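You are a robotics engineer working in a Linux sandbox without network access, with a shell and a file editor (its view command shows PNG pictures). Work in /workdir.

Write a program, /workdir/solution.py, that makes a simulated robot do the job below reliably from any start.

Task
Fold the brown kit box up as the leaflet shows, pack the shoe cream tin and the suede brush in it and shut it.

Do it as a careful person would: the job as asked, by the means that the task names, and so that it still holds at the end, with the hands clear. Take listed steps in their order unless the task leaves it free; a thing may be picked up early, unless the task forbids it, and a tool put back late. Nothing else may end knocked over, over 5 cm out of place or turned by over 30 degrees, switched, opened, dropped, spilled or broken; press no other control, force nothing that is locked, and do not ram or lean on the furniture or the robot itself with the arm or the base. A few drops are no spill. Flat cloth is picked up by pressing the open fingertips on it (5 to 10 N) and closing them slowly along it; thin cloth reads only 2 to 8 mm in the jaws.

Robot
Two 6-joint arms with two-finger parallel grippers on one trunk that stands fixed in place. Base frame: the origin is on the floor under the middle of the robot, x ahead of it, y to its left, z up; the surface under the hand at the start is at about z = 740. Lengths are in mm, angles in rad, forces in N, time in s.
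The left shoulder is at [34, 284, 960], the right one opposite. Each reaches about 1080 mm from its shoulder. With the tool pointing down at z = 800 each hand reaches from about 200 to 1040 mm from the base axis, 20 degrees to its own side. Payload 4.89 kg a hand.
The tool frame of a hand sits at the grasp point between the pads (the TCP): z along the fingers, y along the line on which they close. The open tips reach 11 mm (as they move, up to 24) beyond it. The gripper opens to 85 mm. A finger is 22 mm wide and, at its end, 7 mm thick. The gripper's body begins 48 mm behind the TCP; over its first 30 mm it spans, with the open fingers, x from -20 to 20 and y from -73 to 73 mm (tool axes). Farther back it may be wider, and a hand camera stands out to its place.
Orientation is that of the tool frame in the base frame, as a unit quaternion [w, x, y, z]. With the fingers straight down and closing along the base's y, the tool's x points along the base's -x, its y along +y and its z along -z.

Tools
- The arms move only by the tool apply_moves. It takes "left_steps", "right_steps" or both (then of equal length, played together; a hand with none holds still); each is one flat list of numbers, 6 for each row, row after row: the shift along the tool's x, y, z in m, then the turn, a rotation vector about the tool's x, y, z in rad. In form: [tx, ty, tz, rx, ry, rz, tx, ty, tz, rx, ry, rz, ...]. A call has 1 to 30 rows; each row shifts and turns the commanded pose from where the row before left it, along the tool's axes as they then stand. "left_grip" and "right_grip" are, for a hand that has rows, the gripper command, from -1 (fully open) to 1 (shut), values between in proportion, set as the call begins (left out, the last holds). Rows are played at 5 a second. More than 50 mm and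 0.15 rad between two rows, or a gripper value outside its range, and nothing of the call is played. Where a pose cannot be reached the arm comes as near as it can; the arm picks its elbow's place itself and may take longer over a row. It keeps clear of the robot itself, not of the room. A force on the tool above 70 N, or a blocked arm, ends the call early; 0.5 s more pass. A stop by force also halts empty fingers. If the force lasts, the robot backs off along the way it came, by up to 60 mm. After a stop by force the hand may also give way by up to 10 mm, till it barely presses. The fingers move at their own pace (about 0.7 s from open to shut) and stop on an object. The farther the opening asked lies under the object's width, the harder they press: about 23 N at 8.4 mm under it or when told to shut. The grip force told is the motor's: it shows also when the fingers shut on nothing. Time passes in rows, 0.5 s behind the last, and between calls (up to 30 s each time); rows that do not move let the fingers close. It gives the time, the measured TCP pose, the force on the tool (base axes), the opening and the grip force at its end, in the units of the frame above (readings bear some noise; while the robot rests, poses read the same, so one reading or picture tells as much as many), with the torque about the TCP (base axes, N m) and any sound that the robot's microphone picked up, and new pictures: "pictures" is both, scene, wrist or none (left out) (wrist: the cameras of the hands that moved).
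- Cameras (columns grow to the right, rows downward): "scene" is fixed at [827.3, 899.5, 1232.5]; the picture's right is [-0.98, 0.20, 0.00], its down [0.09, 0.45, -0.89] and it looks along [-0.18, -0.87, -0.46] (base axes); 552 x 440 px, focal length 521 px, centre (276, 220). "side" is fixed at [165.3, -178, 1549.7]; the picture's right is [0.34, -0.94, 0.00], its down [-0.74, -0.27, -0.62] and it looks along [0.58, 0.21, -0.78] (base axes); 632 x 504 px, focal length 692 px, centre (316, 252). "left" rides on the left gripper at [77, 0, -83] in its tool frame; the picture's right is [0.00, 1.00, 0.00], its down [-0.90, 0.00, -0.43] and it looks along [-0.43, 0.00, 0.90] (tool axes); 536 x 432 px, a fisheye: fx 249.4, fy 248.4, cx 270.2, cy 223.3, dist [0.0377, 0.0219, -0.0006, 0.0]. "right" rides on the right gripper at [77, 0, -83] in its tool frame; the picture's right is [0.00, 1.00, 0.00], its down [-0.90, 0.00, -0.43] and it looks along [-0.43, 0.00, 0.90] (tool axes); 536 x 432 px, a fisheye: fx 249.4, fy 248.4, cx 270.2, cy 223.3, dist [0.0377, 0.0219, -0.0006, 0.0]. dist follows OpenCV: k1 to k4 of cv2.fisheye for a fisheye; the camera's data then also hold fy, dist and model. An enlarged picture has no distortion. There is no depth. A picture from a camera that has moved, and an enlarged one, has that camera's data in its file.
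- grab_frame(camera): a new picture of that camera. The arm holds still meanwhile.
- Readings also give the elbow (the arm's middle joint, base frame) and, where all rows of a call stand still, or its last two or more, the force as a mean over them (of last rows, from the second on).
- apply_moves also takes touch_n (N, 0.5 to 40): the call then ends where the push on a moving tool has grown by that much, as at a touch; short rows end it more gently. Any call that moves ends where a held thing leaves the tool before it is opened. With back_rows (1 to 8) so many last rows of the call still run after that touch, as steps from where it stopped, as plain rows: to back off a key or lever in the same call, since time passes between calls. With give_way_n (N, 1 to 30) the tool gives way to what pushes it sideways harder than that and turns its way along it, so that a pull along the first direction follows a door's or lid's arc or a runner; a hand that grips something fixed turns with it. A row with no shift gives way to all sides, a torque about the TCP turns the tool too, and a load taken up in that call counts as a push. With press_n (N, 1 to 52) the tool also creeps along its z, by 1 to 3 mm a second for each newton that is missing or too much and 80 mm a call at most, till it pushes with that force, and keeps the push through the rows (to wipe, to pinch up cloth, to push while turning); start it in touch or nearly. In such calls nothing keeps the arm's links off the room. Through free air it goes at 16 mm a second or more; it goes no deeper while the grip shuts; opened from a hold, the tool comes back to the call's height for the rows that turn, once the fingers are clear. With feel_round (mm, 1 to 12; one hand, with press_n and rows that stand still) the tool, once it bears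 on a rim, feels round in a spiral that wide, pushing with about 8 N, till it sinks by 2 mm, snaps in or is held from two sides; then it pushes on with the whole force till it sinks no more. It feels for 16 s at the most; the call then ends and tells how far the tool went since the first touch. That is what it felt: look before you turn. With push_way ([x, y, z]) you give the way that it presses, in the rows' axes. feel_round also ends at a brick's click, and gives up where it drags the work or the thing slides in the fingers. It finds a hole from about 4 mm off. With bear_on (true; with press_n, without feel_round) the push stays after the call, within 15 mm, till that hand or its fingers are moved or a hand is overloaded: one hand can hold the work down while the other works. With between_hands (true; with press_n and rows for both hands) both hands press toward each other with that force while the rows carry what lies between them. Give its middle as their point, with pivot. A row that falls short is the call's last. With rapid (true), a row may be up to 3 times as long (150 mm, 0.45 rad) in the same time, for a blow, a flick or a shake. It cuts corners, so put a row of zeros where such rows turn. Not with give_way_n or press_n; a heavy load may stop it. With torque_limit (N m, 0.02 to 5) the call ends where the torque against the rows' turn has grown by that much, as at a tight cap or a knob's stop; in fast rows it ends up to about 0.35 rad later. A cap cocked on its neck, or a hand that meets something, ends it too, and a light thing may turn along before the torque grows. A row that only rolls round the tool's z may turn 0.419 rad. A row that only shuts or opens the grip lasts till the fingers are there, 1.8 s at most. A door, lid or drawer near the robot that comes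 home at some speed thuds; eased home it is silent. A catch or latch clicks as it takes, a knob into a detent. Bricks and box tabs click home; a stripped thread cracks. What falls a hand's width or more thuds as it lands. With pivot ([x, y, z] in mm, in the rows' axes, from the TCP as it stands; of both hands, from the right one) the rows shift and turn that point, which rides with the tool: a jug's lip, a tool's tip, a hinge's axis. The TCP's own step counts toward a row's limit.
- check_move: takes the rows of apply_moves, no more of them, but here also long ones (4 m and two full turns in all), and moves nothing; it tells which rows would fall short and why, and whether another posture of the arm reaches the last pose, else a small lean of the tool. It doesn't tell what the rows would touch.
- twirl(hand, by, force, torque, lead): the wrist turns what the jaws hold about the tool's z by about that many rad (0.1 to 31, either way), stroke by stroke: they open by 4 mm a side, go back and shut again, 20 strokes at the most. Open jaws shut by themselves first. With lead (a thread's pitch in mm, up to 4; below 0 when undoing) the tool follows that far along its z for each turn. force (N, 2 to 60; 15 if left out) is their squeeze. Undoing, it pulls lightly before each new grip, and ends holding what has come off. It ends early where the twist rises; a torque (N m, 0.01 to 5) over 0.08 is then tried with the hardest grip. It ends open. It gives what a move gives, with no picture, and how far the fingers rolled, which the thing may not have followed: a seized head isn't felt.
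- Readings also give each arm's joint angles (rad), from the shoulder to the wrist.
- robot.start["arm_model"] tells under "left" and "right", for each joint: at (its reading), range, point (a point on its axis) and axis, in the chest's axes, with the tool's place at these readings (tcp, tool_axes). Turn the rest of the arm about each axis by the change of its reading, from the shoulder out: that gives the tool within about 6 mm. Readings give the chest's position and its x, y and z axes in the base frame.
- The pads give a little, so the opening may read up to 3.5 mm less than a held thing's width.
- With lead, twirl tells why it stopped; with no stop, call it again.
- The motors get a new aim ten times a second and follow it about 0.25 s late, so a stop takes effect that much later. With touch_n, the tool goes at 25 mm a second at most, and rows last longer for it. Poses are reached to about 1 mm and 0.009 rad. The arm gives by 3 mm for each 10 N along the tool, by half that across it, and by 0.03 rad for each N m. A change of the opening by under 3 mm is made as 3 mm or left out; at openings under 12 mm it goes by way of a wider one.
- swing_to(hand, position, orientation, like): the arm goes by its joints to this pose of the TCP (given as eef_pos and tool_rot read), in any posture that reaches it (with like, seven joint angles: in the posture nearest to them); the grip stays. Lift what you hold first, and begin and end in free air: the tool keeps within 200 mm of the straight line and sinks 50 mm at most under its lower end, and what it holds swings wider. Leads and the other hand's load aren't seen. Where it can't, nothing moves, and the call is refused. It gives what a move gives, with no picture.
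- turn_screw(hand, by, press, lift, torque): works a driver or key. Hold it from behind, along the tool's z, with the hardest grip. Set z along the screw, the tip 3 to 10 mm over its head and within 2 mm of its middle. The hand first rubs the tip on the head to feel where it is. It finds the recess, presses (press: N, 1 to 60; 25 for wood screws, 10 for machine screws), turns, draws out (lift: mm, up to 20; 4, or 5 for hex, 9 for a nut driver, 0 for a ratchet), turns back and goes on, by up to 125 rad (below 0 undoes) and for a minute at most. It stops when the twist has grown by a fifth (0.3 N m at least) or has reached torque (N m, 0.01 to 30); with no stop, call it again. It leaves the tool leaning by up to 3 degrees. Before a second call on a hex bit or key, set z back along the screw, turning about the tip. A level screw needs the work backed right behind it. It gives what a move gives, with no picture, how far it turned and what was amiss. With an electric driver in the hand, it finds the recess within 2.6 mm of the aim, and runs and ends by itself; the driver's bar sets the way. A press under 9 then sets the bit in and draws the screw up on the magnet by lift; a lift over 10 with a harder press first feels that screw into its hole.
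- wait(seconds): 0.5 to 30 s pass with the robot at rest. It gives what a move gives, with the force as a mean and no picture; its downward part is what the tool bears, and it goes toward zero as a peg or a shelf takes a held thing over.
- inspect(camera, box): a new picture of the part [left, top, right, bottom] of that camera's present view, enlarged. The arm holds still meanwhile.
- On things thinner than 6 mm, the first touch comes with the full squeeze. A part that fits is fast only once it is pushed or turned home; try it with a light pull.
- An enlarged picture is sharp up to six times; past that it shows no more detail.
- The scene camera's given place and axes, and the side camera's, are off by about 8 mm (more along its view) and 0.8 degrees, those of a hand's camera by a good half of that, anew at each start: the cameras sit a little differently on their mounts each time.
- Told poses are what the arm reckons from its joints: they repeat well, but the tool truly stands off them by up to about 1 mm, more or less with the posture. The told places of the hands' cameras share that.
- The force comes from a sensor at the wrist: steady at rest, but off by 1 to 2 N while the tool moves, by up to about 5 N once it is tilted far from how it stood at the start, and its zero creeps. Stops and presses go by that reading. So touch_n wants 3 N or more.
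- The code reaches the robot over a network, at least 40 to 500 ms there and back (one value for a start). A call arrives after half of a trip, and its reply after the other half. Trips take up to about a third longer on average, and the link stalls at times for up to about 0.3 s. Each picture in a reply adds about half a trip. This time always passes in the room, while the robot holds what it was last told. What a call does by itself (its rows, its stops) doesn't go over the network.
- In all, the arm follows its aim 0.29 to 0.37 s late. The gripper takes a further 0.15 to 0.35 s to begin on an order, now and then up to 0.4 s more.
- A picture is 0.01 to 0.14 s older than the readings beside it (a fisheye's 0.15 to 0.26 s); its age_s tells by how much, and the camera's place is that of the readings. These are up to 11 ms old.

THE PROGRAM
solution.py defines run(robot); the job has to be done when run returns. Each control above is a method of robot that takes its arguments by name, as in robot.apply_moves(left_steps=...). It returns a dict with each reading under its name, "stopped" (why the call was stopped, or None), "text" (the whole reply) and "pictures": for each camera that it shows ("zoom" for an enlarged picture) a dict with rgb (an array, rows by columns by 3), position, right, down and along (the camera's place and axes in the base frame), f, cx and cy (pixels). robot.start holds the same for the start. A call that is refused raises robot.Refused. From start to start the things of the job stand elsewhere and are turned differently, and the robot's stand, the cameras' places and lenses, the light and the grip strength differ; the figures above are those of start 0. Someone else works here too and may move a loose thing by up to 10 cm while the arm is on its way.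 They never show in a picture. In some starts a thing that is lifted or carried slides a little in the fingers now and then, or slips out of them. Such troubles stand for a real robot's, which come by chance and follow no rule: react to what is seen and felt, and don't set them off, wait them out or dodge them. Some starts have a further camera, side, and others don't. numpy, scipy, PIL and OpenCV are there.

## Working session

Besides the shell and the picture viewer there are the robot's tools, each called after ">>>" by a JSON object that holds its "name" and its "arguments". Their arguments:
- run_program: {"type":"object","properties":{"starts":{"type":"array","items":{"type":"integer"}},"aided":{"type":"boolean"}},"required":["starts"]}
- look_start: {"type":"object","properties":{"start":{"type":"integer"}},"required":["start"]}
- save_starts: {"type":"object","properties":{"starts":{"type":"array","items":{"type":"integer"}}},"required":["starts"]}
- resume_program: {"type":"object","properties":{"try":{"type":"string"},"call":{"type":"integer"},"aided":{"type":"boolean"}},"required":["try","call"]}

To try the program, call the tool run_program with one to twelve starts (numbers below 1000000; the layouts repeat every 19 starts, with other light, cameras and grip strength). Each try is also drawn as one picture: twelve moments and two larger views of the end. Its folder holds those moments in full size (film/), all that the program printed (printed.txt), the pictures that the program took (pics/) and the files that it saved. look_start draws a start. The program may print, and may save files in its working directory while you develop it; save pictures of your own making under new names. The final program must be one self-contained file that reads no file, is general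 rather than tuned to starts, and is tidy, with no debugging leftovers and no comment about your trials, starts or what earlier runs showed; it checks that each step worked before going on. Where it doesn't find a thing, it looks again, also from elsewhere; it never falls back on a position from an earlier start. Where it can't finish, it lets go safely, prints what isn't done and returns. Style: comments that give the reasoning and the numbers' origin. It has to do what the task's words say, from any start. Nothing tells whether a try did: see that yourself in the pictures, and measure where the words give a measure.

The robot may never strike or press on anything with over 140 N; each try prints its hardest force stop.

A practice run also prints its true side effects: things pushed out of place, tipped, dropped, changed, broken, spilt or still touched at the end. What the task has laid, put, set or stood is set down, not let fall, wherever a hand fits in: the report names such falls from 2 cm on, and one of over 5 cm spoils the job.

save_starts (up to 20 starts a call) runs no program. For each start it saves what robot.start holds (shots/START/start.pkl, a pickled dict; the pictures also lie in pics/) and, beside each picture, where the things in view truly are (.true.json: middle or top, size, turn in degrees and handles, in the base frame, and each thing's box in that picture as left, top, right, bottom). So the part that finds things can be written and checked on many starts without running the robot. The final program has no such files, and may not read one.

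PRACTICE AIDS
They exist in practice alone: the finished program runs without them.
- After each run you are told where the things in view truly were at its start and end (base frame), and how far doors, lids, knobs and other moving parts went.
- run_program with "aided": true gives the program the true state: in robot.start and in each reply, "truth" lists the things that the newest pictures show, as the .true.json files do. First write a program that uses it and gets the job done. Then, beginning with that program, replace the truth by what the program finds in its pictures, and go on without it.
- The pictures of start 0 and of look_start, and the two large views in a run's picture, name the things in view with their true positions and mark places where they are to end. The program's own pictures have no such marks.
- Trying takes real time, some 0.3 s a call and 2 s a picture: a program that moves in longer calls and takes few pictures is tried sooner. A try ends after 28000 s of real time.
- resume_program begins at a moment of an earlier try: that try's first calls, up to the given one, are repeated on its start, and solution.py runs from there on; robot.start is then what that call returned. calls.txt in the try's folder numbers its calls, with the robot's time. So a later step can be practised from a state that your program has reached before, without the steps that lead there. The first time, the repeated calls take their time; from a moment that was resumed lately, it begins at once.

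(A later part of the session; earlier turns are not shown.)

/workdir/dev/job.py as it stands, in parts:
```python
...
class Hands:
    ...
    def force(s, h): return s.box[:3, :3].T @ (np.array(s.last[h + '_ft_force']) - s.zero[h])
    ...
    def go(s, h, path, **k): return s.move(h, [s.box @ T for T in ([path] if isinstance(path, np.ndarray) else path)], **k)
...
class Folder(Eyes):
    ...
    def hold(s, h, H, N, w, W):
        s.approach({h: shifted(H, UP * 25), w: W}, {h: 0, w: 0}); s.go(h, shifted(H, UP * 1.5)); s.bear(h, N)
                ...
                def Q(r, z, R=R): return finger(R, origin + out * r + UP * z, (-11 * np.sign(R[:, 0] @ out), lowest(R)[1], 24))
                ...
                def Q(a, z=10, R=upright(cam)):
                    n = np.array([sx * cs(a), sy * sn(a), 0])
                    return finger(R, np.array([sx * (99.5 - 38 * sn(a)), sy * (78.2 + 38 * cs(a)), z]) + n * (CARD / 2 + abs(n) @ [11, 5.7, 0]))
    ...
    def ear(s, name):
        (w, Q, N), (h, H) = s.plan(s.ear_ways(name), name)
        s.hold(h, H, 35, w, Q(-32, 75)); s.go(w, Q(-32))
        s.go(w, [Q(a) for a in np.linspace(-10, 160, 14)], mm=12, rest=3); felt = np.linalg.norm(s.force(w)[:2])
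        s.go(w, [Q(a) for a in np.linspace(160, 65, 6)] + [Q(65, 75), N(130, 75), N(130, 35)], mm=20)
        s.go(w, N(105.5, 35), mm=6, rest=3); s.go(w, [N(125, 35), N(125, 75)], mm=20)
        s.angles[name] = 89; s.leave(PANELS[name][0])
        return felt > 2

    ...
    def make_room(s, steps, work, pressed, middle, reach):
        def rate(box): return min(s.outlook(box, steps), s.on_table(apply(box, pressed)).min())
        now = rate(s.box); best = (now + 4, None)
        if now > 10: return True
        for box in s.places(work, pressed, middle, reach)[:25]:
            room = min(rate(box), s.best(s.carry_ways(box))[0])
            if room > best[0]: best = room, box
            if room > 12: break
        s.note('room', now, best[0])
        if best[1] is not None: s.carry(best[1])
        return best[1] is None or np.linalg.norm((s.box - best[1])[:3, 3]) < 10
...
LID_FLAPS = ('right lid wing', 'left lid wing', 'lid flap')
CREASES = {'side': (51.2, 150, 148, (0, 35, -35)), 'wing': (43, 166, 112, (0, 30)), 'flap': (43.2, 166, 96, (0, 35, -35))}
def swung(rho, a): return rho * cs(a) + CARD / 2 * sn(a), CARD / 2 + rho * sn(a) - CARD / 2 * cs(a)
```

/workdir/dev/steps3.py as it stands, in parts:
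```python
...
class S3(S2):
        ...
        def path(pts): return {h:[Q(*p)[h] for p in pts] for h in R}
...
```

>>> {"name": "run_program", "arguments": {"starts": [7], "aided": true}}

```text
start 7: the program ran to its end; ended at 332 s after 110 calls; force stops 0; side effects: none; picture: runs/034_start7/film.png
truly, at the start (base frame, mm): brown kit box middle [624.0, 24.0, 741.0], turned -58.0 degrees; shoe cream tin middle [435.0, -154.0, 750.0], turned -134.0 degrees; brown kit box inside top [626.0, 25.0, 743.0], turned -58.0 degrees; suede brush middle [486.0, -241.0, 752.0], turned -68.0 degrees; brown kit box left back ear middle [651.0, 184.0, 741.0], turned to 0.0 degrees (shut 90.0, open 0.0); brown kit box left lid wing middle [747.0, 230.0, 741.0], turned to 0.0 degrees (shut 90.0, open 0.0); brown kit box left side middle [560.0, 128.0, 741.0], turned to 0.0 degrees (shut 90.0, open 0.0); brown kit box back wall middle [716.0, 80.0, 741.0], turned to -0.0 degrees (shut 90.0, open 0.0); brown kit box lid middle [803.0, 134.0, 741.0], turned to 0.0 degrees (shut 90.0, open 0.0); brown kit box lid flap middle [886.0, 185.0, 741.0], turned to 0.0 degrees (shut 90.0, open 0.0); brown kit box left front ear middle [469.0, 71.0, 741.0], turned to -0.0 degrees (shut 90.0, open 0.0); brown kit box right lid wing middle [864.0, 40.0, 741.0], turned to 0.0 degrees (shut 90.0, open 0.0); brown kit box right back ear middle [779.0, -24.0, 741.0], turned to 0.0 degrees (shut 90.0, open 0.0); brown kit box front wall middle [533.0, -32.0, 741.0], turned to -0.0 degrees (shut 90.0, open 0.0); brown kit box right side middle [689.0, -80.0, 741.0], turned to 0.0 degrees (shut 90.0, open 0.0); brown kit box wall top middle [509.0, -48.0, 741.0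], turned to -0.0 degrees (shut 90.0, open 0.0)
truly, at the end (base frame, mm): brown kit box middle [639.0, 26.0, 741.0], turned -70.0 degrees; shoe cream tin middle [435.0, -154.0, 750.0], turned -134.0 degrees; brown kit box inside top [641.0, 26.0, 743.0], turned -70.0 degrees; suede brush middle [486.0, -241.0, 752.0], turned -68.0 degrees; brown kit box right side middle [675.0, -71.0, 766.0], turned to 75.5 degrees (shut 90.0, open 0.0); brown kit box right front ear middle [575.0, -109.0, 766.0], turned to -1.1 degrees (shut 90.0, open 0.0); brown kit box front wall middle [539.0, -12.0, 742.0], turned to 0.0 degrees (shut 90.0, open 0.0); brown kit box left front ear middle [523.0, 66.0, 772.0], turned to 54.6 degrees (shut 90.0, open 0.0); brown kit box left side middle [604.0, 121.0, 767.0], turned to 77.0 degrees (shut 90.0, open 0.0); brown kit box left back ear middle [685.0, 122.0, 773.0], turned to 93.6 degrees (shut 90.0, open 0.0); brown kit box wall top middle [512.0, -22.0, 742.0], turned to 0.7 degrees (shut 90.0, open 0.0); brown kit box right back ear middle [776.0, -34.0, 766.0], turned to -1.0 degrees (shut 90.0, open 0.0); brown kit box back wall middle [740.0, 63.0, 742.0], turned to 0.1 degrees (shut 90.0, open 0.0); brown kit box inner wall middle [485.0, -32.0, 742.0], turned to -0.0 degrees (shut 90.0, open 0.0); brown kit box lid middle [835.0, 99.0, 742.0], turned to -0.1 degrees (shut 90.0, open 0.0); brown kit box left lid wing middle [799.0, 205.0, 742.0], turned to 0.1 degrees (shut 90.0, open 0.0)
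truly, parts that move: brown kit box left back ear turns from 90 (shut) to 0 (open) degrees: 0 at the start, -18.4 to 169.6 on the way, 93.6 at the end; brown kit box left lid wing turns from 90 (shut) to 0 (open) degrees: 0 at the start, 0 to 0.1 on the way, 0.1 at the end; brown kit box left side turns from 90 (shut) to 0 (open) degrees: 0 at the start, 0 to 143.2 on the way, 77 at the end; brown kit box back wall turns from 90 (shut) to 0 (open) degrees: -0 at the start, -0 to 0.2 on the way, 0.1 at the end; brown kit box lid turns from 90 (shut) to 0 (open) degrees: 0 at the start, -0.2 to 0 on the way, -0.1 at the end; brown kit box lid flap turns from 90 (shut) to 0 (open) degrees: 0 at the start, 0 to 0 on the way, 0 at the end; brown kit box left front ear turns from 90 (shut) to 0 (open) degrees: -0 at the start, -18.4 to 94 on the way, 54.6 at the end; brown kit box right lid wing turns from 90 (shut) to 0 (open) degrees: 0 at the start, 0 to 0 on the way, 0 at the end
not ok 5 left back ear in
```

```bash
cd /workdir; cat /tmp/bash_jobs.1000/144f8ab57217/stdout; cut -c1-150 runs/034_start7/log.txt
```

```text
0 A room [ 5. 19.] carry [-44. -10.] -0.0 | B room [-29.  12.] carry [ 66. -49.] 50.0 191 s
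        20   22   22   22   19   22   22   20   22   22   22   20
4 A room [-99  22] carry [-28.   2.] 30.0 | B room [-99.  12.] carry [   3. -122.] 10.0 165 s
        22   22   22   22   22   22   22   20   22   22   22   22
5 A | B room [-31.  12.] carry [ 47. -88.] 30.0 263 s
        22   22   22   22   19   22   22   20   22   22   22   22
9 A | B room [-27.  12.] carry [  -9. -156.] -0.0 260 s
        20   16   22   22   19   22   22   20   22   20   21   22
11 A | B room [-13.  12.] carry [ 61. -79.] 50.0 189 s
        20   20   22   22   22   22   19   20   22   22   21   22
12 A | B room [-17.  12.] carry [  20. -111.] 10.0 166 s
        20   20   22   22   19   22   22   20   20   22   21   22
13 A | B room [-27.  12.] carry [ 98. -29.] 70.0 137 s
        20   20   22   22   22   22   22   20   22   22   22   22
16 A room [ 5. 16.] carry [0. 0.] -10.0 | B room [-27.  12.] carry [ 88. -48.] 60.0 319 s
        20   16   22   22   22   21   22   20   20   22   21   22
18 A | B room [-76.  12.] carry [-17.  10.] -40.0 298 s
        22   22   22   21   22   22   20   20   22   22   21   22
== 0 find the things @0 t=0 cpu=1
 plan base 22 [('r', 0)]
  ![28] stopped in row 12 (right hand): the force on the tool changed by as much as was asked; the commanded 
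 [28] feel_table:183 R(-0.6,0.4,2.3) F(-0.1,-0.0,0.8)   d(-0.3,1.4,-0.3)
 [29] feel_table:184 R(-0.7,-0.2,102.5) F(-0.4,-0.3,-0.2)   d(-0.3,1.4,-0.3)
  table 739.6 d(-0.3,1.4,-0.3) [[5.0, 136.0, -257.0], [3.0, 226.0, -101.0]] ['suede brush', 'shoe cream tin']
== 1 left side up @29 t=133 cpu=30
 plan left side 20 [('l', ''), ('r', 0)]
 [36] LOOK moved (0.3,-0.0,-0.0) d(-0.6,1.4,-0.3) 
 [37] hold:223 R(51.4,-0.7,4.6) F(-0.5,0.1,-0.1)   d(-0.6,1.4,-0.3)
 [38] bear:221 R(51.4,-0.7,1.8) F(-0.3,0.1,34.5)   d(-0.6,1.4,-0.3)
 [39] pry:230 L(-167.2,-0.0,3.7) F(0.1,-0.3,0.2)   d(-0.6,1.4,-0.3)
 [40] pry:230 L(-166.7,0.2,-0.2) F(0.1,0.8,3.7)   d(-0.6,1.4,-0.3)
 [41] pry:233 L(-162.0,0.5,0.4) F(-0.1,0.2,-0.2)   d(-0.6,1.4,-0.3)
 [42] pry:237 L(-159.1,-0.0,0.3) F(-2.4,-0.0,0.0)   d(-0.6,1.4,-0.3)
 [43] pry:237 L(-159.0,-0.0,0.4) F(-12.3,0.5,0.8)   d(-0.6,1.4,-0.3)
 [44] pry:237 L(-158.9,-0.1,0.4) F(-12.5,0.4,0.7)   d(-0.5,1.3,-0.3)
 [45] pry:237 L(-158.8,-0.0,0.4) F(-13.8,-0.0,3.3)   d(-0.2,1.4,-0.4)
 [46] pry:239 L(-150.7,-0.1,26.8) F(-15.4,-0.8,3.8)  LS=31 d(0.5,1.5,-0.0)
 [47] pry:240 L(-163.6,-0.4,8.3) F(0.3,0.5,-0.5)  LS=10 d(0.7,1.6,-0.2)
 [48] crease:260 L(-148.4,-0.2,23.0) F(-16.2,-0.4,5.6)  LS=37 d(0.8,1.7,-0.3)
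 [49] crease:261 L(-76.5,-0.4,25.6) F(-8.0,-0.2,7.4)  LBE=-18 LFE=-18 LS=143 d(0.8,1.7,-0.3)
 [50] crease:262 L(-140.0,0.4,70.5) F(0.2,0.3,-0.5)  LBE=-5 LFE=-5 LS=76 d(0.8,1.7,-0.3)
 [54] LOOK moved (0.1,-0.8,-0.1) d(0.5,1.5,-0.2) LS=77/76
== 2 make room for the tray @54 t=194 cpu=33
== 3 right side up @54 t=194 cpu=38
 plan right side 22 [('r', ''), ('l', 15)]
 [59] LOOK moved (-0.4,-0.4,0.0) d(0.9,1.9,-0.3) 
 [60] hold:223 L(-40.2,3.9,6.2) F(0.2,-0.1,0.6)   d(0.9,1.9,-0.3)
 [61] bear:221 L(-40.3,3.7,4.2) F(5.3,-0.5,35.9)   d(0.9,1.9,-0.3)
 [62] pry:230 R(166.1,-0.6,4.6) F(-0.0,0.7,-0.8)   d(0.9,1.9,-0.3)
 [63] pry:230 R(166.6,-0.2,-0.5) F(-0.2,-1.8,4.2)   d(0.9,1.9,-0.3)
 [64] pry:233 R(161.6,0.2,-0.6) F(-0.3,0.2,1.1)   d(0.9,1.9,-0.3)
 [65] pry:237 R(159.3,0.3,-0.2) F(1.9,-0.9,1.6)   d(0.9,1.9,-0.3)
 [66] pry:237 R(159.2,0.4,-0.2) F(8.8,-0.8,1.3)   d(0.9,1.9,-0.3)
 [67] pry:237 R(158.9,0.4,-0.1) F(9.9,0.9,0.8)   d(0.6,2.1,-0.2)
 [68] pry:237 R(158.8,0.4,-0.2) F(11.9,-0.7,0.8)   d(0.4,1.9,-0.2)
 [69] pry:237 R(158.5,0.5,-0.1) F(15.1,-0.2,1.0)   d(-0.2,1.6,-0.2)
 [70] pry:239 R(150.3,0.6,27.1) F(14.3,0.8,3.4)  RS=32 d(-0.4,1.7,-0.3)
 [71] pry:240 R(162.3,0.1,8.1) F(-0.7,0.1,1.0)  RS=10 d(-0.7,1.9,-0.2)
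 [72] crease:260 R(147.6,0.5,22.6) F(9.9,0.1,2.9)  RS=38 d(-0.7,1.9,-0.2)
 [73] crease:261 R(77.2,0.9,25.9) F(5.9,-2.1,8.1)  RBE=-14 RFE=-15 RS=142 d(-0.7,1.9,-0.2)
 [74] crease:262 R(140.2,0.6,69.8) F(-0.1,0.4,-0.1)  RBE=-1 RFE=-1 RS=76 d(-0.7,1.9,-0.2)
 [78] LOOK moved (-1.1,-0.4,0.2) d(-0.7,1.6,-0.5) RS=77/76
== 4 left front ear in @78 t=257 cpu=41
 plan left front ear 22 [('l', ''), ('r', 15)]
 [83] LOOK moved (-1.3,0.3,-0.3) d(0.5,1.3,-0.2) 
 [84] hold:223 R(24.9,31.3,6.5) F(-0.3,0.2,0.2)   d(0.5,1.3,-0.2)
 [85] bear:221 R(24.7,30.5,3.8) F(-2.7,2.6,34.5)   d(0.5,1.3,-0.2)
 [86] ear:280 L(-132.1,-104.3,9.7) F(-0.4,0.0,0.3)   d(0.7,1.2,-0.1)
 [87] ear:281 L(-72.4,-53.6,12.1) F(2.6,-19.6,8.9)  LFE=94 LS=94 d(3.0,25.3,-10.4)
 [88] ear:282 L(-130.5,-50.8,34.5) F(0.2,0.6,-0.1)   d(3.2,25.2,-10.5)
 [89] ear:283 L(-105.9,-50.4,35.2) F(-0.5,0.1,-0.2)   d(3.2,25.2,-10.5)
 [90] ear:283 L(-124.9,-50.2,74.2) F(0.0,0.0,-0.3)   d(3.1,25.0,-10.4)
 [94] LOOK moved (2.7,20.7,-10.3) d(0.5,1.3,-0.3) LS=95/94
== 5 left back ear in @94 t=295 cpu=44
 plan left back ear 22 [('l', ''), ('r', 15)]
 [99] LOOK moved (0.5,0.2,-0.0) d(-0.0,1.1,-0.2) 
 [100] hold:223 R(24.0,-19.6,5.7) F(-0.6,-0.4,0.4)   d(-0.0,1.1,-0.2)
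 [101] bear:221 R(24.8,-20.0,2.2) F(-4.4,0.9,34.4)   d(-0.0,1.1,-0.2)
 [102] ear:280 L(-131.0,103.5,10.2) F(-0.5,-0.0,0.0)   d(-0.0,1.1,-0.2)
 [103] ear:281 L(-73.1,47.6,9.7) F(0.6,0.3,0.1)  LBE=170 LFE=55 LS=72 d(7.0,-3.7,-1.0)
 [104] ear:282 L(-129.3,49.9,33.9) F(-0.2,0.2,-0.1)  LBE=94 LS=60 d(6.8,-3.6,-0.9)
 [105] ear:283 L(-105.1,50.3,33.8) F(-0.9,0.0,-0.3)  LS=86 d(6.4,-3.2,-0.8)
 [106] ear:283 L(-124.4,49.8,74.2) F(-0.5,0.5,-0.4)  LS=77 d(6.2,-3.1,-0.8)
 [110] LOOK moved (6.0,-4.9,-0.7) d(0.0,1.6,-0.3) LS=78/77 LFE=90/55
NOT OK left back ear in
END 110 t=329 BW=0 FW=0 IW=-0 LBE=94 LFE=55 LW=0 LS=77 LID=-0 RBE=-1 RFE=-1 RS=76 WT=1
```

```bash
cd /workdir && python3 - <<'E'
s=open('dev/job.py').read()
s=s.replace("'side': (51.2, 150,","'side': (51.2, 162,")
s=s.replace("""        s.go(w, [Q(a) for a in np.linspace(-10, 160, 14)], mm=12, rest=3); felt = np.linalg.norm(s.force(w)[:2])
        s.go(w, [Q(a) for a in np.linspace(160, 65, 6)] + [Q(65, 75),""","""        def path(angles): return [Q(a, np.interp(a, (40, 95, 120, 160), (6, 24, 24, 12))) for a in angles]
        s.go(w, path(np.linspace(-10, 85, 8)), mm=12); s.go(w, path((100, 115)), mm=12)
        s.go(w, path(np.linspace(125, 160, 4)), mm=12, rest=3); felt = np.linalg.norm(s.force(w)[:2])
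        s.go(w, path(np.linspace(160, 65, 6)) + [Q(65, 75),""")
s=s.replace("s.hold(h, H, 35, w, Q(-32, 75)); s.go(w, Q(-32))","s.hold(h, H, 35, w, Q(-32, 75)); s.go(w, Q(-32, 6))")
s=s.replace("if room > 12: break","if room > 11: break")
open('dev/job.py','w').write(s)
E
```

```text
(no output)
```

>>> {"name": "run_program", "arguments": {"starts": [7,15], "aided": true}}

```text
start 7: the program ran to its end; ended at 248 s after 74 calls; force stops 0; side effects: none; picture: runs/035_start7/film.png
truly, at the start (base frame, mm): brown kit box middle [624.0, 24.0, 741.0], turned -58.0 degrees; shoe cream tin middle [435.0, -154.0, 750.0], turned -134.0 degrees; brown kit box inside top [626.0, 25.0, 743.0], turned -58.0 degrees; suede brush middle [486.0, -241.0, 752.0], turned -68.0 degrees; brown kit box left back ear middle [651.0, 184.0, 741.0], turned to 0.0 degrees (shut 90.0, open 0.0); brown kit box left lid wing middle [747.0, 230.0, 741.0], turned to 0.0 degrees (shut 90.0, open 0.0); brown kit box left side middle [560.0, 128.0, 741.0], turned to 0.0 degrees (shut 90.0, open 0.0); brown kit box back wall middle [716.0, 80.0, 741.0], turned to -0.0 degrees (shut 90.0, open 0.0); brown kit box lid middle [803.0, 134.0, 741.0], turned to 0.0 degrees (shut 90.0, open 0.0); brown kit box lid flap middle [886.0, 185.0, 741.0], turned to 0.0 degrees (shut 90.0, open 0.0); brown kit box left front ear middle [469.0, 71.0, 741.0], turned to -0.0 degrees (shut 90.0, open 0.0); brown kit box right lid wing middle [864.0, 40.0, 741.0], turned to 0.0 degrees (shut 90.0, open 0.0); brown kit box right back ear middle [779.0, -24.0, 741.0], turned to 0.0 degrees (shut 90.0, open 0.0); brown kit box front wall middle [533.0, -32.0, 741.0], turned to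 -0.0 degrees (shut 90.0, open 0.0); brown kit box right side middle [689.0, -80.0, 741.0], turned to 0.0 degrees (shut 90.0, open 0.0); brown kit box wall top middle [509.0, -48.0, 741.0], turned to -0.0 degrees (shut 90.0, open 0.0)
truly, at the end (base frame, mm): brown kit box middle [623.0, 23.0, 741.0], turned -58.0 degrees; shoe cream tin middle [435.0, -154.0, 750.0], turned -134.0 degrees; brown kit box inside top [625.0, 24.0, 743.0], turned -58.0 degrees; suede brush middle [486.0, -241.0, 752.0], turned -68.0 degrees; brown kit box left side middle [571.0, 109.0, 767.0], turned to 81.2 degrees (shut 90.0, open 0.0); brown kit box left back ear middle [652.0, 174.0, 765.0], turned to -27.5 degrees (shut 90.0, open 0.0); brown kit box left front ear middle [475.0, 66.0, 765.0], turned to -27.5 degrees (shut 90.0, open 0.0); brown kit box back wall middle [715.0, 79.0, 741.0], turned to 0.0 degrees (shut 90.0, open 0.0); brown kit box front wall middle [532.0, -33.0, 742.0], turned to 0.0 degrees (shut 90.0, open 0.0); brown kit box right side middle [676.0, -63.0, 767.0], turned to 80.0 degrees (shut 90.0, open 0.0); brown kit box wall top middle [507.0, -48.0, 742.0], turned to -0.0 degrees (shut 90.0, open 0.0); brown kit box inner wall middle [483.0, -63.0, 742.0], turned to -0.0 degrees (shut 90.0, open 0.0); brown kit box right back ear middle [771.0, -17.0, 765.0], turned to -21.4 degrees (shut 90.0, open 0.0); brown kit box right front ear middle [592.0, -127.0, 765.0], turned to -21.4 degrees (shut 90.0, open 0.0); brown kit box lid middle [802.0, 133.0, 741.0], turned to -0.0 degrees (shut 90.0, open 0.0); brown kit box left lid wing middle [746.0, 229.0, 742.0], turned to 0.0 degrees (shut 90.0, open 0.0)
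truly, parts that move: brown kit box left back ear turns from 90 (shut) to 0 (open) degrees: 0 at the start, -51.7 to 0 on the way, -27.5 at the end; brown kit box left lid wing turns from 90 (shut) to 0 (open) degrees: 0 at the start, 0 to 0 on the way, 0 at the end; brown kit box left side turns from 90 (shut) to 0 (open) degrees: 0 at the start, 0 to 153.5 on the way, 81.2 at the end; brown kit box back wall turns from 90 (shut) to 0 (open) degrees: -0 at the start, -0 to 0.2 on the way, 0 at the end; brown kit box lid turns from 90 (shut) to 0 (open) degrees: 0 at the start, -0.1 to 0 on the way, -0 at the end; brown kit box lid flap turns from 90 (shut) to 0 (open) degrees: 0 at the start, 0 to 0 on the way, 0 at the end; brown kit box left front ear turns from 90 (shut) to 0 (open) degrees: -0 at the start, -51.7 to -0 on the way, -27.5 at the end; brown kit box right lid wing turns from 90 (shut) to 0 (open) degrees: 0 at the start, 0 to 0 on the way, 0 at the end
not ok 3 right side up

start 15: the program ran to its end; ended at 312 s after 98 calls; force stops 1, the hardest at 70 N; side effects: kit box is still touched; kit box left front ear is still touched; picture: runs/035_start15/film.png
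truly, at the start (base frame, mm): brown kit box middle [622.0, 68.0, 741.0], turned -54.0 degrees; shoe cream tin middle [335.0, -33.0, 750.0], turned -142.0 degrees; brown kit box inside top [623.0, 69.0, 743.0], turned -54.0 degrees; suede brush middle [436.0, -123.0, 752.0], turned 87.0 degrees; brown kit box left side middle [549.0, 166.0, 741.0], turned to 0.0 degrees (shut 90.0, open 0.0); brown kit box left front ear middle [463.0, 102.0, 741.0], turned to -0.0 degrees (shut 90.0, open 0.0); brown kit box left back ear middle [635.0, 230.0, 741.0], turned to 0.0 degrees (shut 90.0, open 0.0); leaflet middle [842.0, -91.0, 873.0], turned -138.0 degrees; brown kit box front wall middle [536.0, 4.0, 741.0], turned to -0.0 degrees (shut 90.0, open 0.0); brown kit box back wall middle [708.0, 132.0, 741.0], turned to -0.0 degrees (shut 90.0, open 0.0); brown kit box right front ear middle [608.0, -94.0, 741.0], turned to -0.0 degrees (shut 90.0, open 0.0); brown kit box wall top middle [512.0, -13.0, 741.0], turned to -0.0 degrees (shut 90.0, open 0.0); brown kit box inner wall middle [490.0, -30.0, 741.0], turned to -0.0 degrees (shut 90.0, open 0.0); brown kit box left lid wing middle [727.0, 284.0, 741.0], turned to 0.0 degrees (shut 90.0, open 0.0); brown kit box right side middle [695.0, -30.0, 741.0], turned to 0.0 degrees (shut 90.0, open 0.0); brown kit box lid middle [790.0, 192.0, 741.0], turned to 0.0 degrees (shut 90.0, open 0.0)
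truly, at the end (base frame, mm): brown kit box middle [602.0, 127.0, 742.0], turned -54.0 degrees; shoe cream tin middle [335.0, -33.0, 750.0], turned -142.0 degrees; brown kit box inside top [603.0, 128.0, 743.0], turned -54.0 degrees; suede brush middle [436.0, -123.0, 752.0], turned 87.0 degrees; brown kit box left front ear middle [450.0, 156.0, 764.0], turned to -25.9 degrees (shut 90.0, open 0.0); brown kit box right side middle [662.0, 45.0, 767.0], turned to 79.0 degrees (shut 90.0, open 0.0); brown kit box back wall middle [688.0, 190.0, 742.0], turned to -0.1 degrees (shut 90.0, open 0.0); brown kit box right back ear middle [752.0, 101.0, 765.0], turned to -17.2 degrees (shut 90.0, open 0.0); brown kit box left side middle [542.0, 208.0, 767.0], turned to 79.6 degrees (shut 90.0, open 0.0); brown kit box front wall middle [515.0, 63.0, 742.0], turned to 0.3 degrees (shut 90.0, open 0.0); brown kit box wall top middle [492.0, 46.0, 742.0], turned to -0.0 degrees (shut 90.0, open 0.0); brown kit box right front ear middle [581.0, -25.0, 765.0], turned to -17.2 degrees (shut 90.0, open 0.0); brown kit box inner wall middle [469.0, 29.0, 742.0], turned to -0.0 degrees (shut 90.0, open 0.0); brown kit box left back ear middle [617.0, 280.0, 764.0], turned to -27.9 degrees (shut 90.0, open 0.0); brown kit box lid middle [770.0, 251.0, 742.0], turned to 0.0 degrees (shut 90.0, open 0.0); brown kit box right lid wing middle [839.0, 163.0, 742.0], turned to 0.1 degrees (shut 90.0, open 0.0)
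truly, parts that move: brown kit box left side turns from 90 (shut) to 0 (open) degrees: 0 at the start, 0 to 154.4 on the way, 79.6 at the end; brown kit box left front ear turns from 90 (shut) to 0 (open) degrees: -0 at the start, -54.9 to -0 on the way, -25.9 at the end; brown kit box left back ear turns from 90 (shut) to 0 (open) degrees: 0 at the start, -54.9 to 0 on the way, -27.9 at the end; brown kit box front wall turns from 90 (shut) to 0 (open) degrees: -0 at the start, -0 to 0.3 on the way, 0.3 at the end; brown kit box back wall turns from 90 (shut) to 0 (open) degrees: -0 at the start, -0.1 to 0.2 on the way, -0.1 at the end; brown kit box right front ear turns from 90 (shut) to 0 (open) degrees: -0 at the start, -34.2 to -0 on the way, -17.2 at the end; brown kit box wall top turns from 90 (shut) to 0 (open) degrees: -0 at the start, -0 to -0 on the way, -0 at the end; brown kit box inner wall turns from 90 (shut) to 0 (open) degrees: -0 at the start, -0 to -0 on the way, -0 at the end
not ok 4 left front ear in
```

```bash
cd /workdir; grep -v "pry:23[037]\|hold:\|bear:" runs/035_start7/log.txt | cut -c1-140 | tail -n +8
```

```text
 plan left side 22 [('l', ''), ('r', 15)]
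 [36] LOOK moved (0.5,0.5,0.0) d(-0.6,1.2,-0.4) 
 [44] pry:239 L(-151.9,0.4,24.3) F(-13.4,-0.5,1.6)  LS=28 d(0.9,1.2,-0.4)
 [45] pry:240 L(-164.4,0.3,7.7) F(-0.1,0.2,-0.2)  LS=8 d(1.0,1.1,-0.4)
 [46] crease:260 L(-148.1,0.3,22.3) F(-17.6,-0.7,5.7)  LS=35 d(2.1,1.6,-0.3)
 [47] crease:261 L(-72.7,0.1,18.9) F(-9.4,-0.5,11.3)  LBE=-52 LFE=-52 LS=154 d(2.1,1.6,-0.3)
 [48] crease:262 L(-140.0,0.2,69.8) F(-0.3,0.4,-0.4)  LBE=-28 LFE=-28 LS=81 d(2.1,1.6,-0.3)
 [52] LOOK moved (1.3,-1.3,-0.2) d(0.1,1.2,-0.3) LS=82/81
== 2 make room for the tray @52 t=189 cpu=31
== 3 right side up @52 t=189 cpu=34
 plan right side 22 [('r', ''), ('l', 15)]
 [57] LOOK moved (-0.9,-0.7,-0.1) d(1.0,1.9,-0.2) 
 [66] pry:239 R(146.0,0.1,25.4) F(1.0,-0.3,-0.1)  RS=8 d(0.5,2.2,-0.3)
 [67] pry:240 R(164.4,0.1,8.3) F(0.1,-0.1,-0.4)   d(0.3,2.3,-0.3)
 [68] crease:260 R(149.6,0.3,24.4) F(15.1,-1.3,5.0)  RS=36 d(0.1,2.2,-0.2)
 [69] crease:261 R(74.0,0.5,21.6) F(7.4,-3.5,14.0)  RBE=-38 RFE=-38 RS=150 d(0.1,2.2,-0.2)
 [70] crease:262 R(139.8,0.8,70.2) F(-0.1,0.1,-0.1)  RBE=-21 RFE=-21 RS=80 d(0.1,2.2,-0.2)
 [74] LOOK moved (-1.5,-0.1,0.1) d(0.7,1.7,-0.2) RS=66/80
NOT OK right side up
END 74 t=246 BW=0 FW=0 IW=-0 LBE=-28 LFE=-28 LW=0 LS=81 LID=-0 RBE=-21 RFE=-21 RS=80 WT=-0
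```

```bash
cd /workdir && wc -l dev/*.py && ls runs | tail -5
```

```text
    43 dev/aid.py
    33 dev/arm.py
   311 dev/core.py
    55 dev/dbg.py
   105 dev/geo.py
   470 dev/job.py
    13 dev/lay.py
   104 dev/lib.py
    12 dev/mont.py
   176 dev/see.py
    76 dev/steps.py
   123 dev/steps2.py
    54 dev/steps3.py
  1575 total
033_start4
033_start8
034_start7
035_start15
035_start7
```

```bash
cd /workdir && cat dev/geo.py
```

```text
import itertools
import numpy as np
from scipy.spatial.transform import Rotation
from scipy.spatial import cKDTree
import cv2

X, Y, UP = np.eye(3)
HANDS = ('left', 'right')
OTHER = {'left': 'right', 'right': 'left'}

def sn(a): return np.sin(np.radians(a))
def cs(a): return np.cos(np.radians(a))
def heading(a): return np.array([cs(a), sn(a), 0.])
def unit(v): return np.asarray(v, float) / np.linalg.norm(v)
def rot(axis, a): return Rotation.from_rotvec(unit(axis) * np.radians(a)).as_matrix()
def pose(R=np.eye(3), p=(0, 0, 0)):
    T = np.eye(4); T[:3, :3] = R; T[:3, 3] = p
    return T
def inv(T): return pose(T[:3, :3].T, -T[:3, :3].T @ T[:3, 3])
def apply(T, P): return np.asarray(P, float) @ T[:3, :3].T + T[:3, 3]
def shifted(T, d): return pose(T[:3, :3], T[:3, 3] + d)
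def axes(z, x):
    z = unit(z); x = unit(x - np.dot(x, z) * z)
    return np.column_stack([x, np.cross(z, x), z])
def upright(camera, toward=X, lean=0): return axes(-(UP * cs(lean) + toward * sn(lean)), camera)
def step_between(A, B):
    D = inv(A) @ B
    return D[:3, 3], Rotation.from_matrix(D[:3, :3]).as_rotvec()

CARD = 2.7
def mirrored(half): return half + [(-x, y) for x, y in reversed(half)]
PANELS = {
    'base': (None, (0, 0), X, mirrored([(96.5, -81.7), (96.5, 81.7)])),
    'front wall': ('base', (0, -81.7), -Y, mirrored([(95, -81.7), (95, -132.7)])),
    'wall top': ('front wall', (0, -132.7), -Y, mirrored([(93, -132.7), (93, -139.3)])),
    'inner wall': ('wall top', (0, -139.3), -Y, mirrored([(93, -139.3), (90.5, -187.5), (72, -187.5), (67, -191), (39, -191), (33, -187.5)])),
    'back wall': ('base', (0, 81.7), Y, mirrored([(96, 81.7), (96, 132.7)])),
    'lid': ('back wall', (0, 132.7), Y, mirrored([(92, 132.7), (92, 285.8)])),
    'lid flap': ('lid', (0, 285.8), Y, mirrored([(87, 285.8), (87, 288), (74.5, 329)])),
}
SIDES = {'left': -1, 'right': 1}
for _side, _x in SIDES.items():
    PANELS[f'{_side} side'] = ('base', (96.5 * _x, 0), _x * X, [(96.5 * _x, -78.2), (147.7 * _x, -78.2), (147.7 * _x, 78.2), (96.5 * _x, 78.2)])
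    PANELS[f'{_side} lid wing'] = ('lid', (92 * _x, 215), _x * X, [(x * _x, y) for x, y in ((92, 140), (102, 142), (110, 147), (118, 155), (125, 167), (135, 191), (135, 264), (92, 279))])
    for _end, _y in (('front', -1), ('back', 1)):
        PANELS[f'{_side} {_end} ear'] = (f'{_side} side', (122 * _x, 78.2 * _y), _y * Y, [(x * _x, y * _y) for x, y in ((99, 78.2), (145.3, 78.2), (145.3, 118), (136, 137), (99, 137))])

def panel_frames(angles, root='base'):
    F = {}
    for name, (parent, hinge, out, _) in PANELS.items():
        if parent is None: F[name] = np.eye(4); continue
        R, p = rot(np.cross(out, UP), angles.get(name, 0)), np.array([*hinge, CARD / 2])
        F[name] = F[parent] @ pose(R, p - R @ p)
    back = inv(F[root])
    return {name: back @ T for name, T in F.items()}

def along_outline(outline, pitch):
    P = np.array(outline, float)
    return np.vstack([np.linspace(a, b, int(np.linalg.norm(b - a) / pitch) + 1, endpoint=False) for a, b in zip(P, np.roll(P, -1, 0))])
def panel_points(outline):
    P = np.array(outline, np.float32); (x0, y0), (x1, y1) = P.min(0), P.max(0)
    inner = [(x, y) for x in np.arange(x0, x1, 14.) for y in np.arange(y0, y1, 14.) if cv2.pointPolygonTest(P, (float(x), float(y)), False) > 0]
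    P = np.vstack([along_outline(outline, 8), np.reshape(inner, (-1, 2))])
    return np.column_stack([P, np.full(len(P), CARD / 2)])
POINTS = {name: panel_points(p[3]) for name, p in PANELS.items()}

def tip_length(w): return 24 - 0.92 * (56.9 - np.sqrt(57.15 ** 2 - (w / 2 - 5) ** 2))
def hand_balls(w):
    g, k = w / 2, 44 + w * 0.1
    fingers = [(0, s * y, z, r) for y, z, r in ((g + 2, 12 - w * .15, 12), (g + 4, -8 - w * .1, 13), (g * .8 + 14, -35, 21)) for s in (1, -1)]
    rest = [(0, s * y, z, r) for s in (1, -1) for y, z, r in ((k, -66, 23), (k - 5, -88, 22))]
    rest += [(0, 0, -80, 30), (0, 0, -125, 42), (81, 0, -96, 22), (55, 0, -112, 12), (-38, 0, -100, 27), (0, 0, -165, 44), (0, 0, -205, 44), (0, 0, -242, 50), (0, 0, -275, 46)]
    return np.array(fingers + rest, float)
FINGER_BALLS = 2

class Arm:
    def __init__(s, hand):
        s.side = 1 if hand == 'left' else -1; s.shoulder = np.array([60, 420. * s.side, 960])
    def solve(s, T):
        z = T[:3, 2]; W = T[:3, 3] - 242 * z; d = W - s.shoulder
        e = heading(np.degrees(np.arctan2(d[1], d[0]) + s.side * np.arcsin(min(1, 134 / np.hypot(*d[:2])))))
        l = np.array([-e[1], e[0], 0]); n = -s.side * l
        a = unit(np.cross(z, l)); V = W - 100 * a; U = V - 127 * n
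        q = np.array([(U - s.shoulder) @ e, (U - s.shoulder)[2]]); D = np.linalg.norm(q); Dc = np.clip(D, 40, 816)
        al = np.arctan2(q[1], q[0]) + np.arccos((425 ** 2 + Dc ** 2 - 392 ** 2) / (2 * 425 * Dc))
        E = s.shoulder + 425 * (np.cos(al) * e + np.sin(al) * UP)
        roll = np.degrees(np.arctan2(a @ T[:3, 1], -a @ T[:3, 0]))
        return W, V, U, E, n, roll, min(817 - D, D - 200)
    def roll(s, T): return s.solve(T)[5]
    def body(s, T, w):
        W, V, U, E, n, roll, reach = s.solve(T); H = hand_balls(w); H[:, :3] = apply(T, H[:, :3])
        def link(A, B, r, k): return np.column_stack([np.linspace(A, B, k), np.full(k, r)])
        return np.vstack([H, link(W, V + (V - W) * .25, 46, 4), link(V, U - n * 20, 48, 4), link(U, E, 48, 8), link(E + n * 131, s.shoulder + n * 138, 65, 7)]), min(2 * (172 - abs(roll)), reach - 4)
    def blend(s, A, B):
        ra, rb = s.roll(A), s.roll(B)
        turn = max(abs(rb - ra), np.degrees(np.linalg.norm(step_between(A, B)[1])))
        n = int(max(np.linalg.norm(B[:3, 3] - A[:3, 3]) / 30, turn / 7.5)) + 1
        path = []
        for f in np.arange(1, n) / n:
            M = A + (B - A) * f; M[:3, :3] = axes(M[:3, 2], X)
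            path.append(M @ pose(rot(UP, ra + (rb - ra) * f - s.roll(M))))
        return path + [B]
ARM = {h: Arm(h) for h in HANDS}
def gap(A, B): return (np.linalg.norm(A[:, None, :3] - B[None, :, :3], axis=2) - A[:, None, 3] - B[None, :, 3]).min()
```

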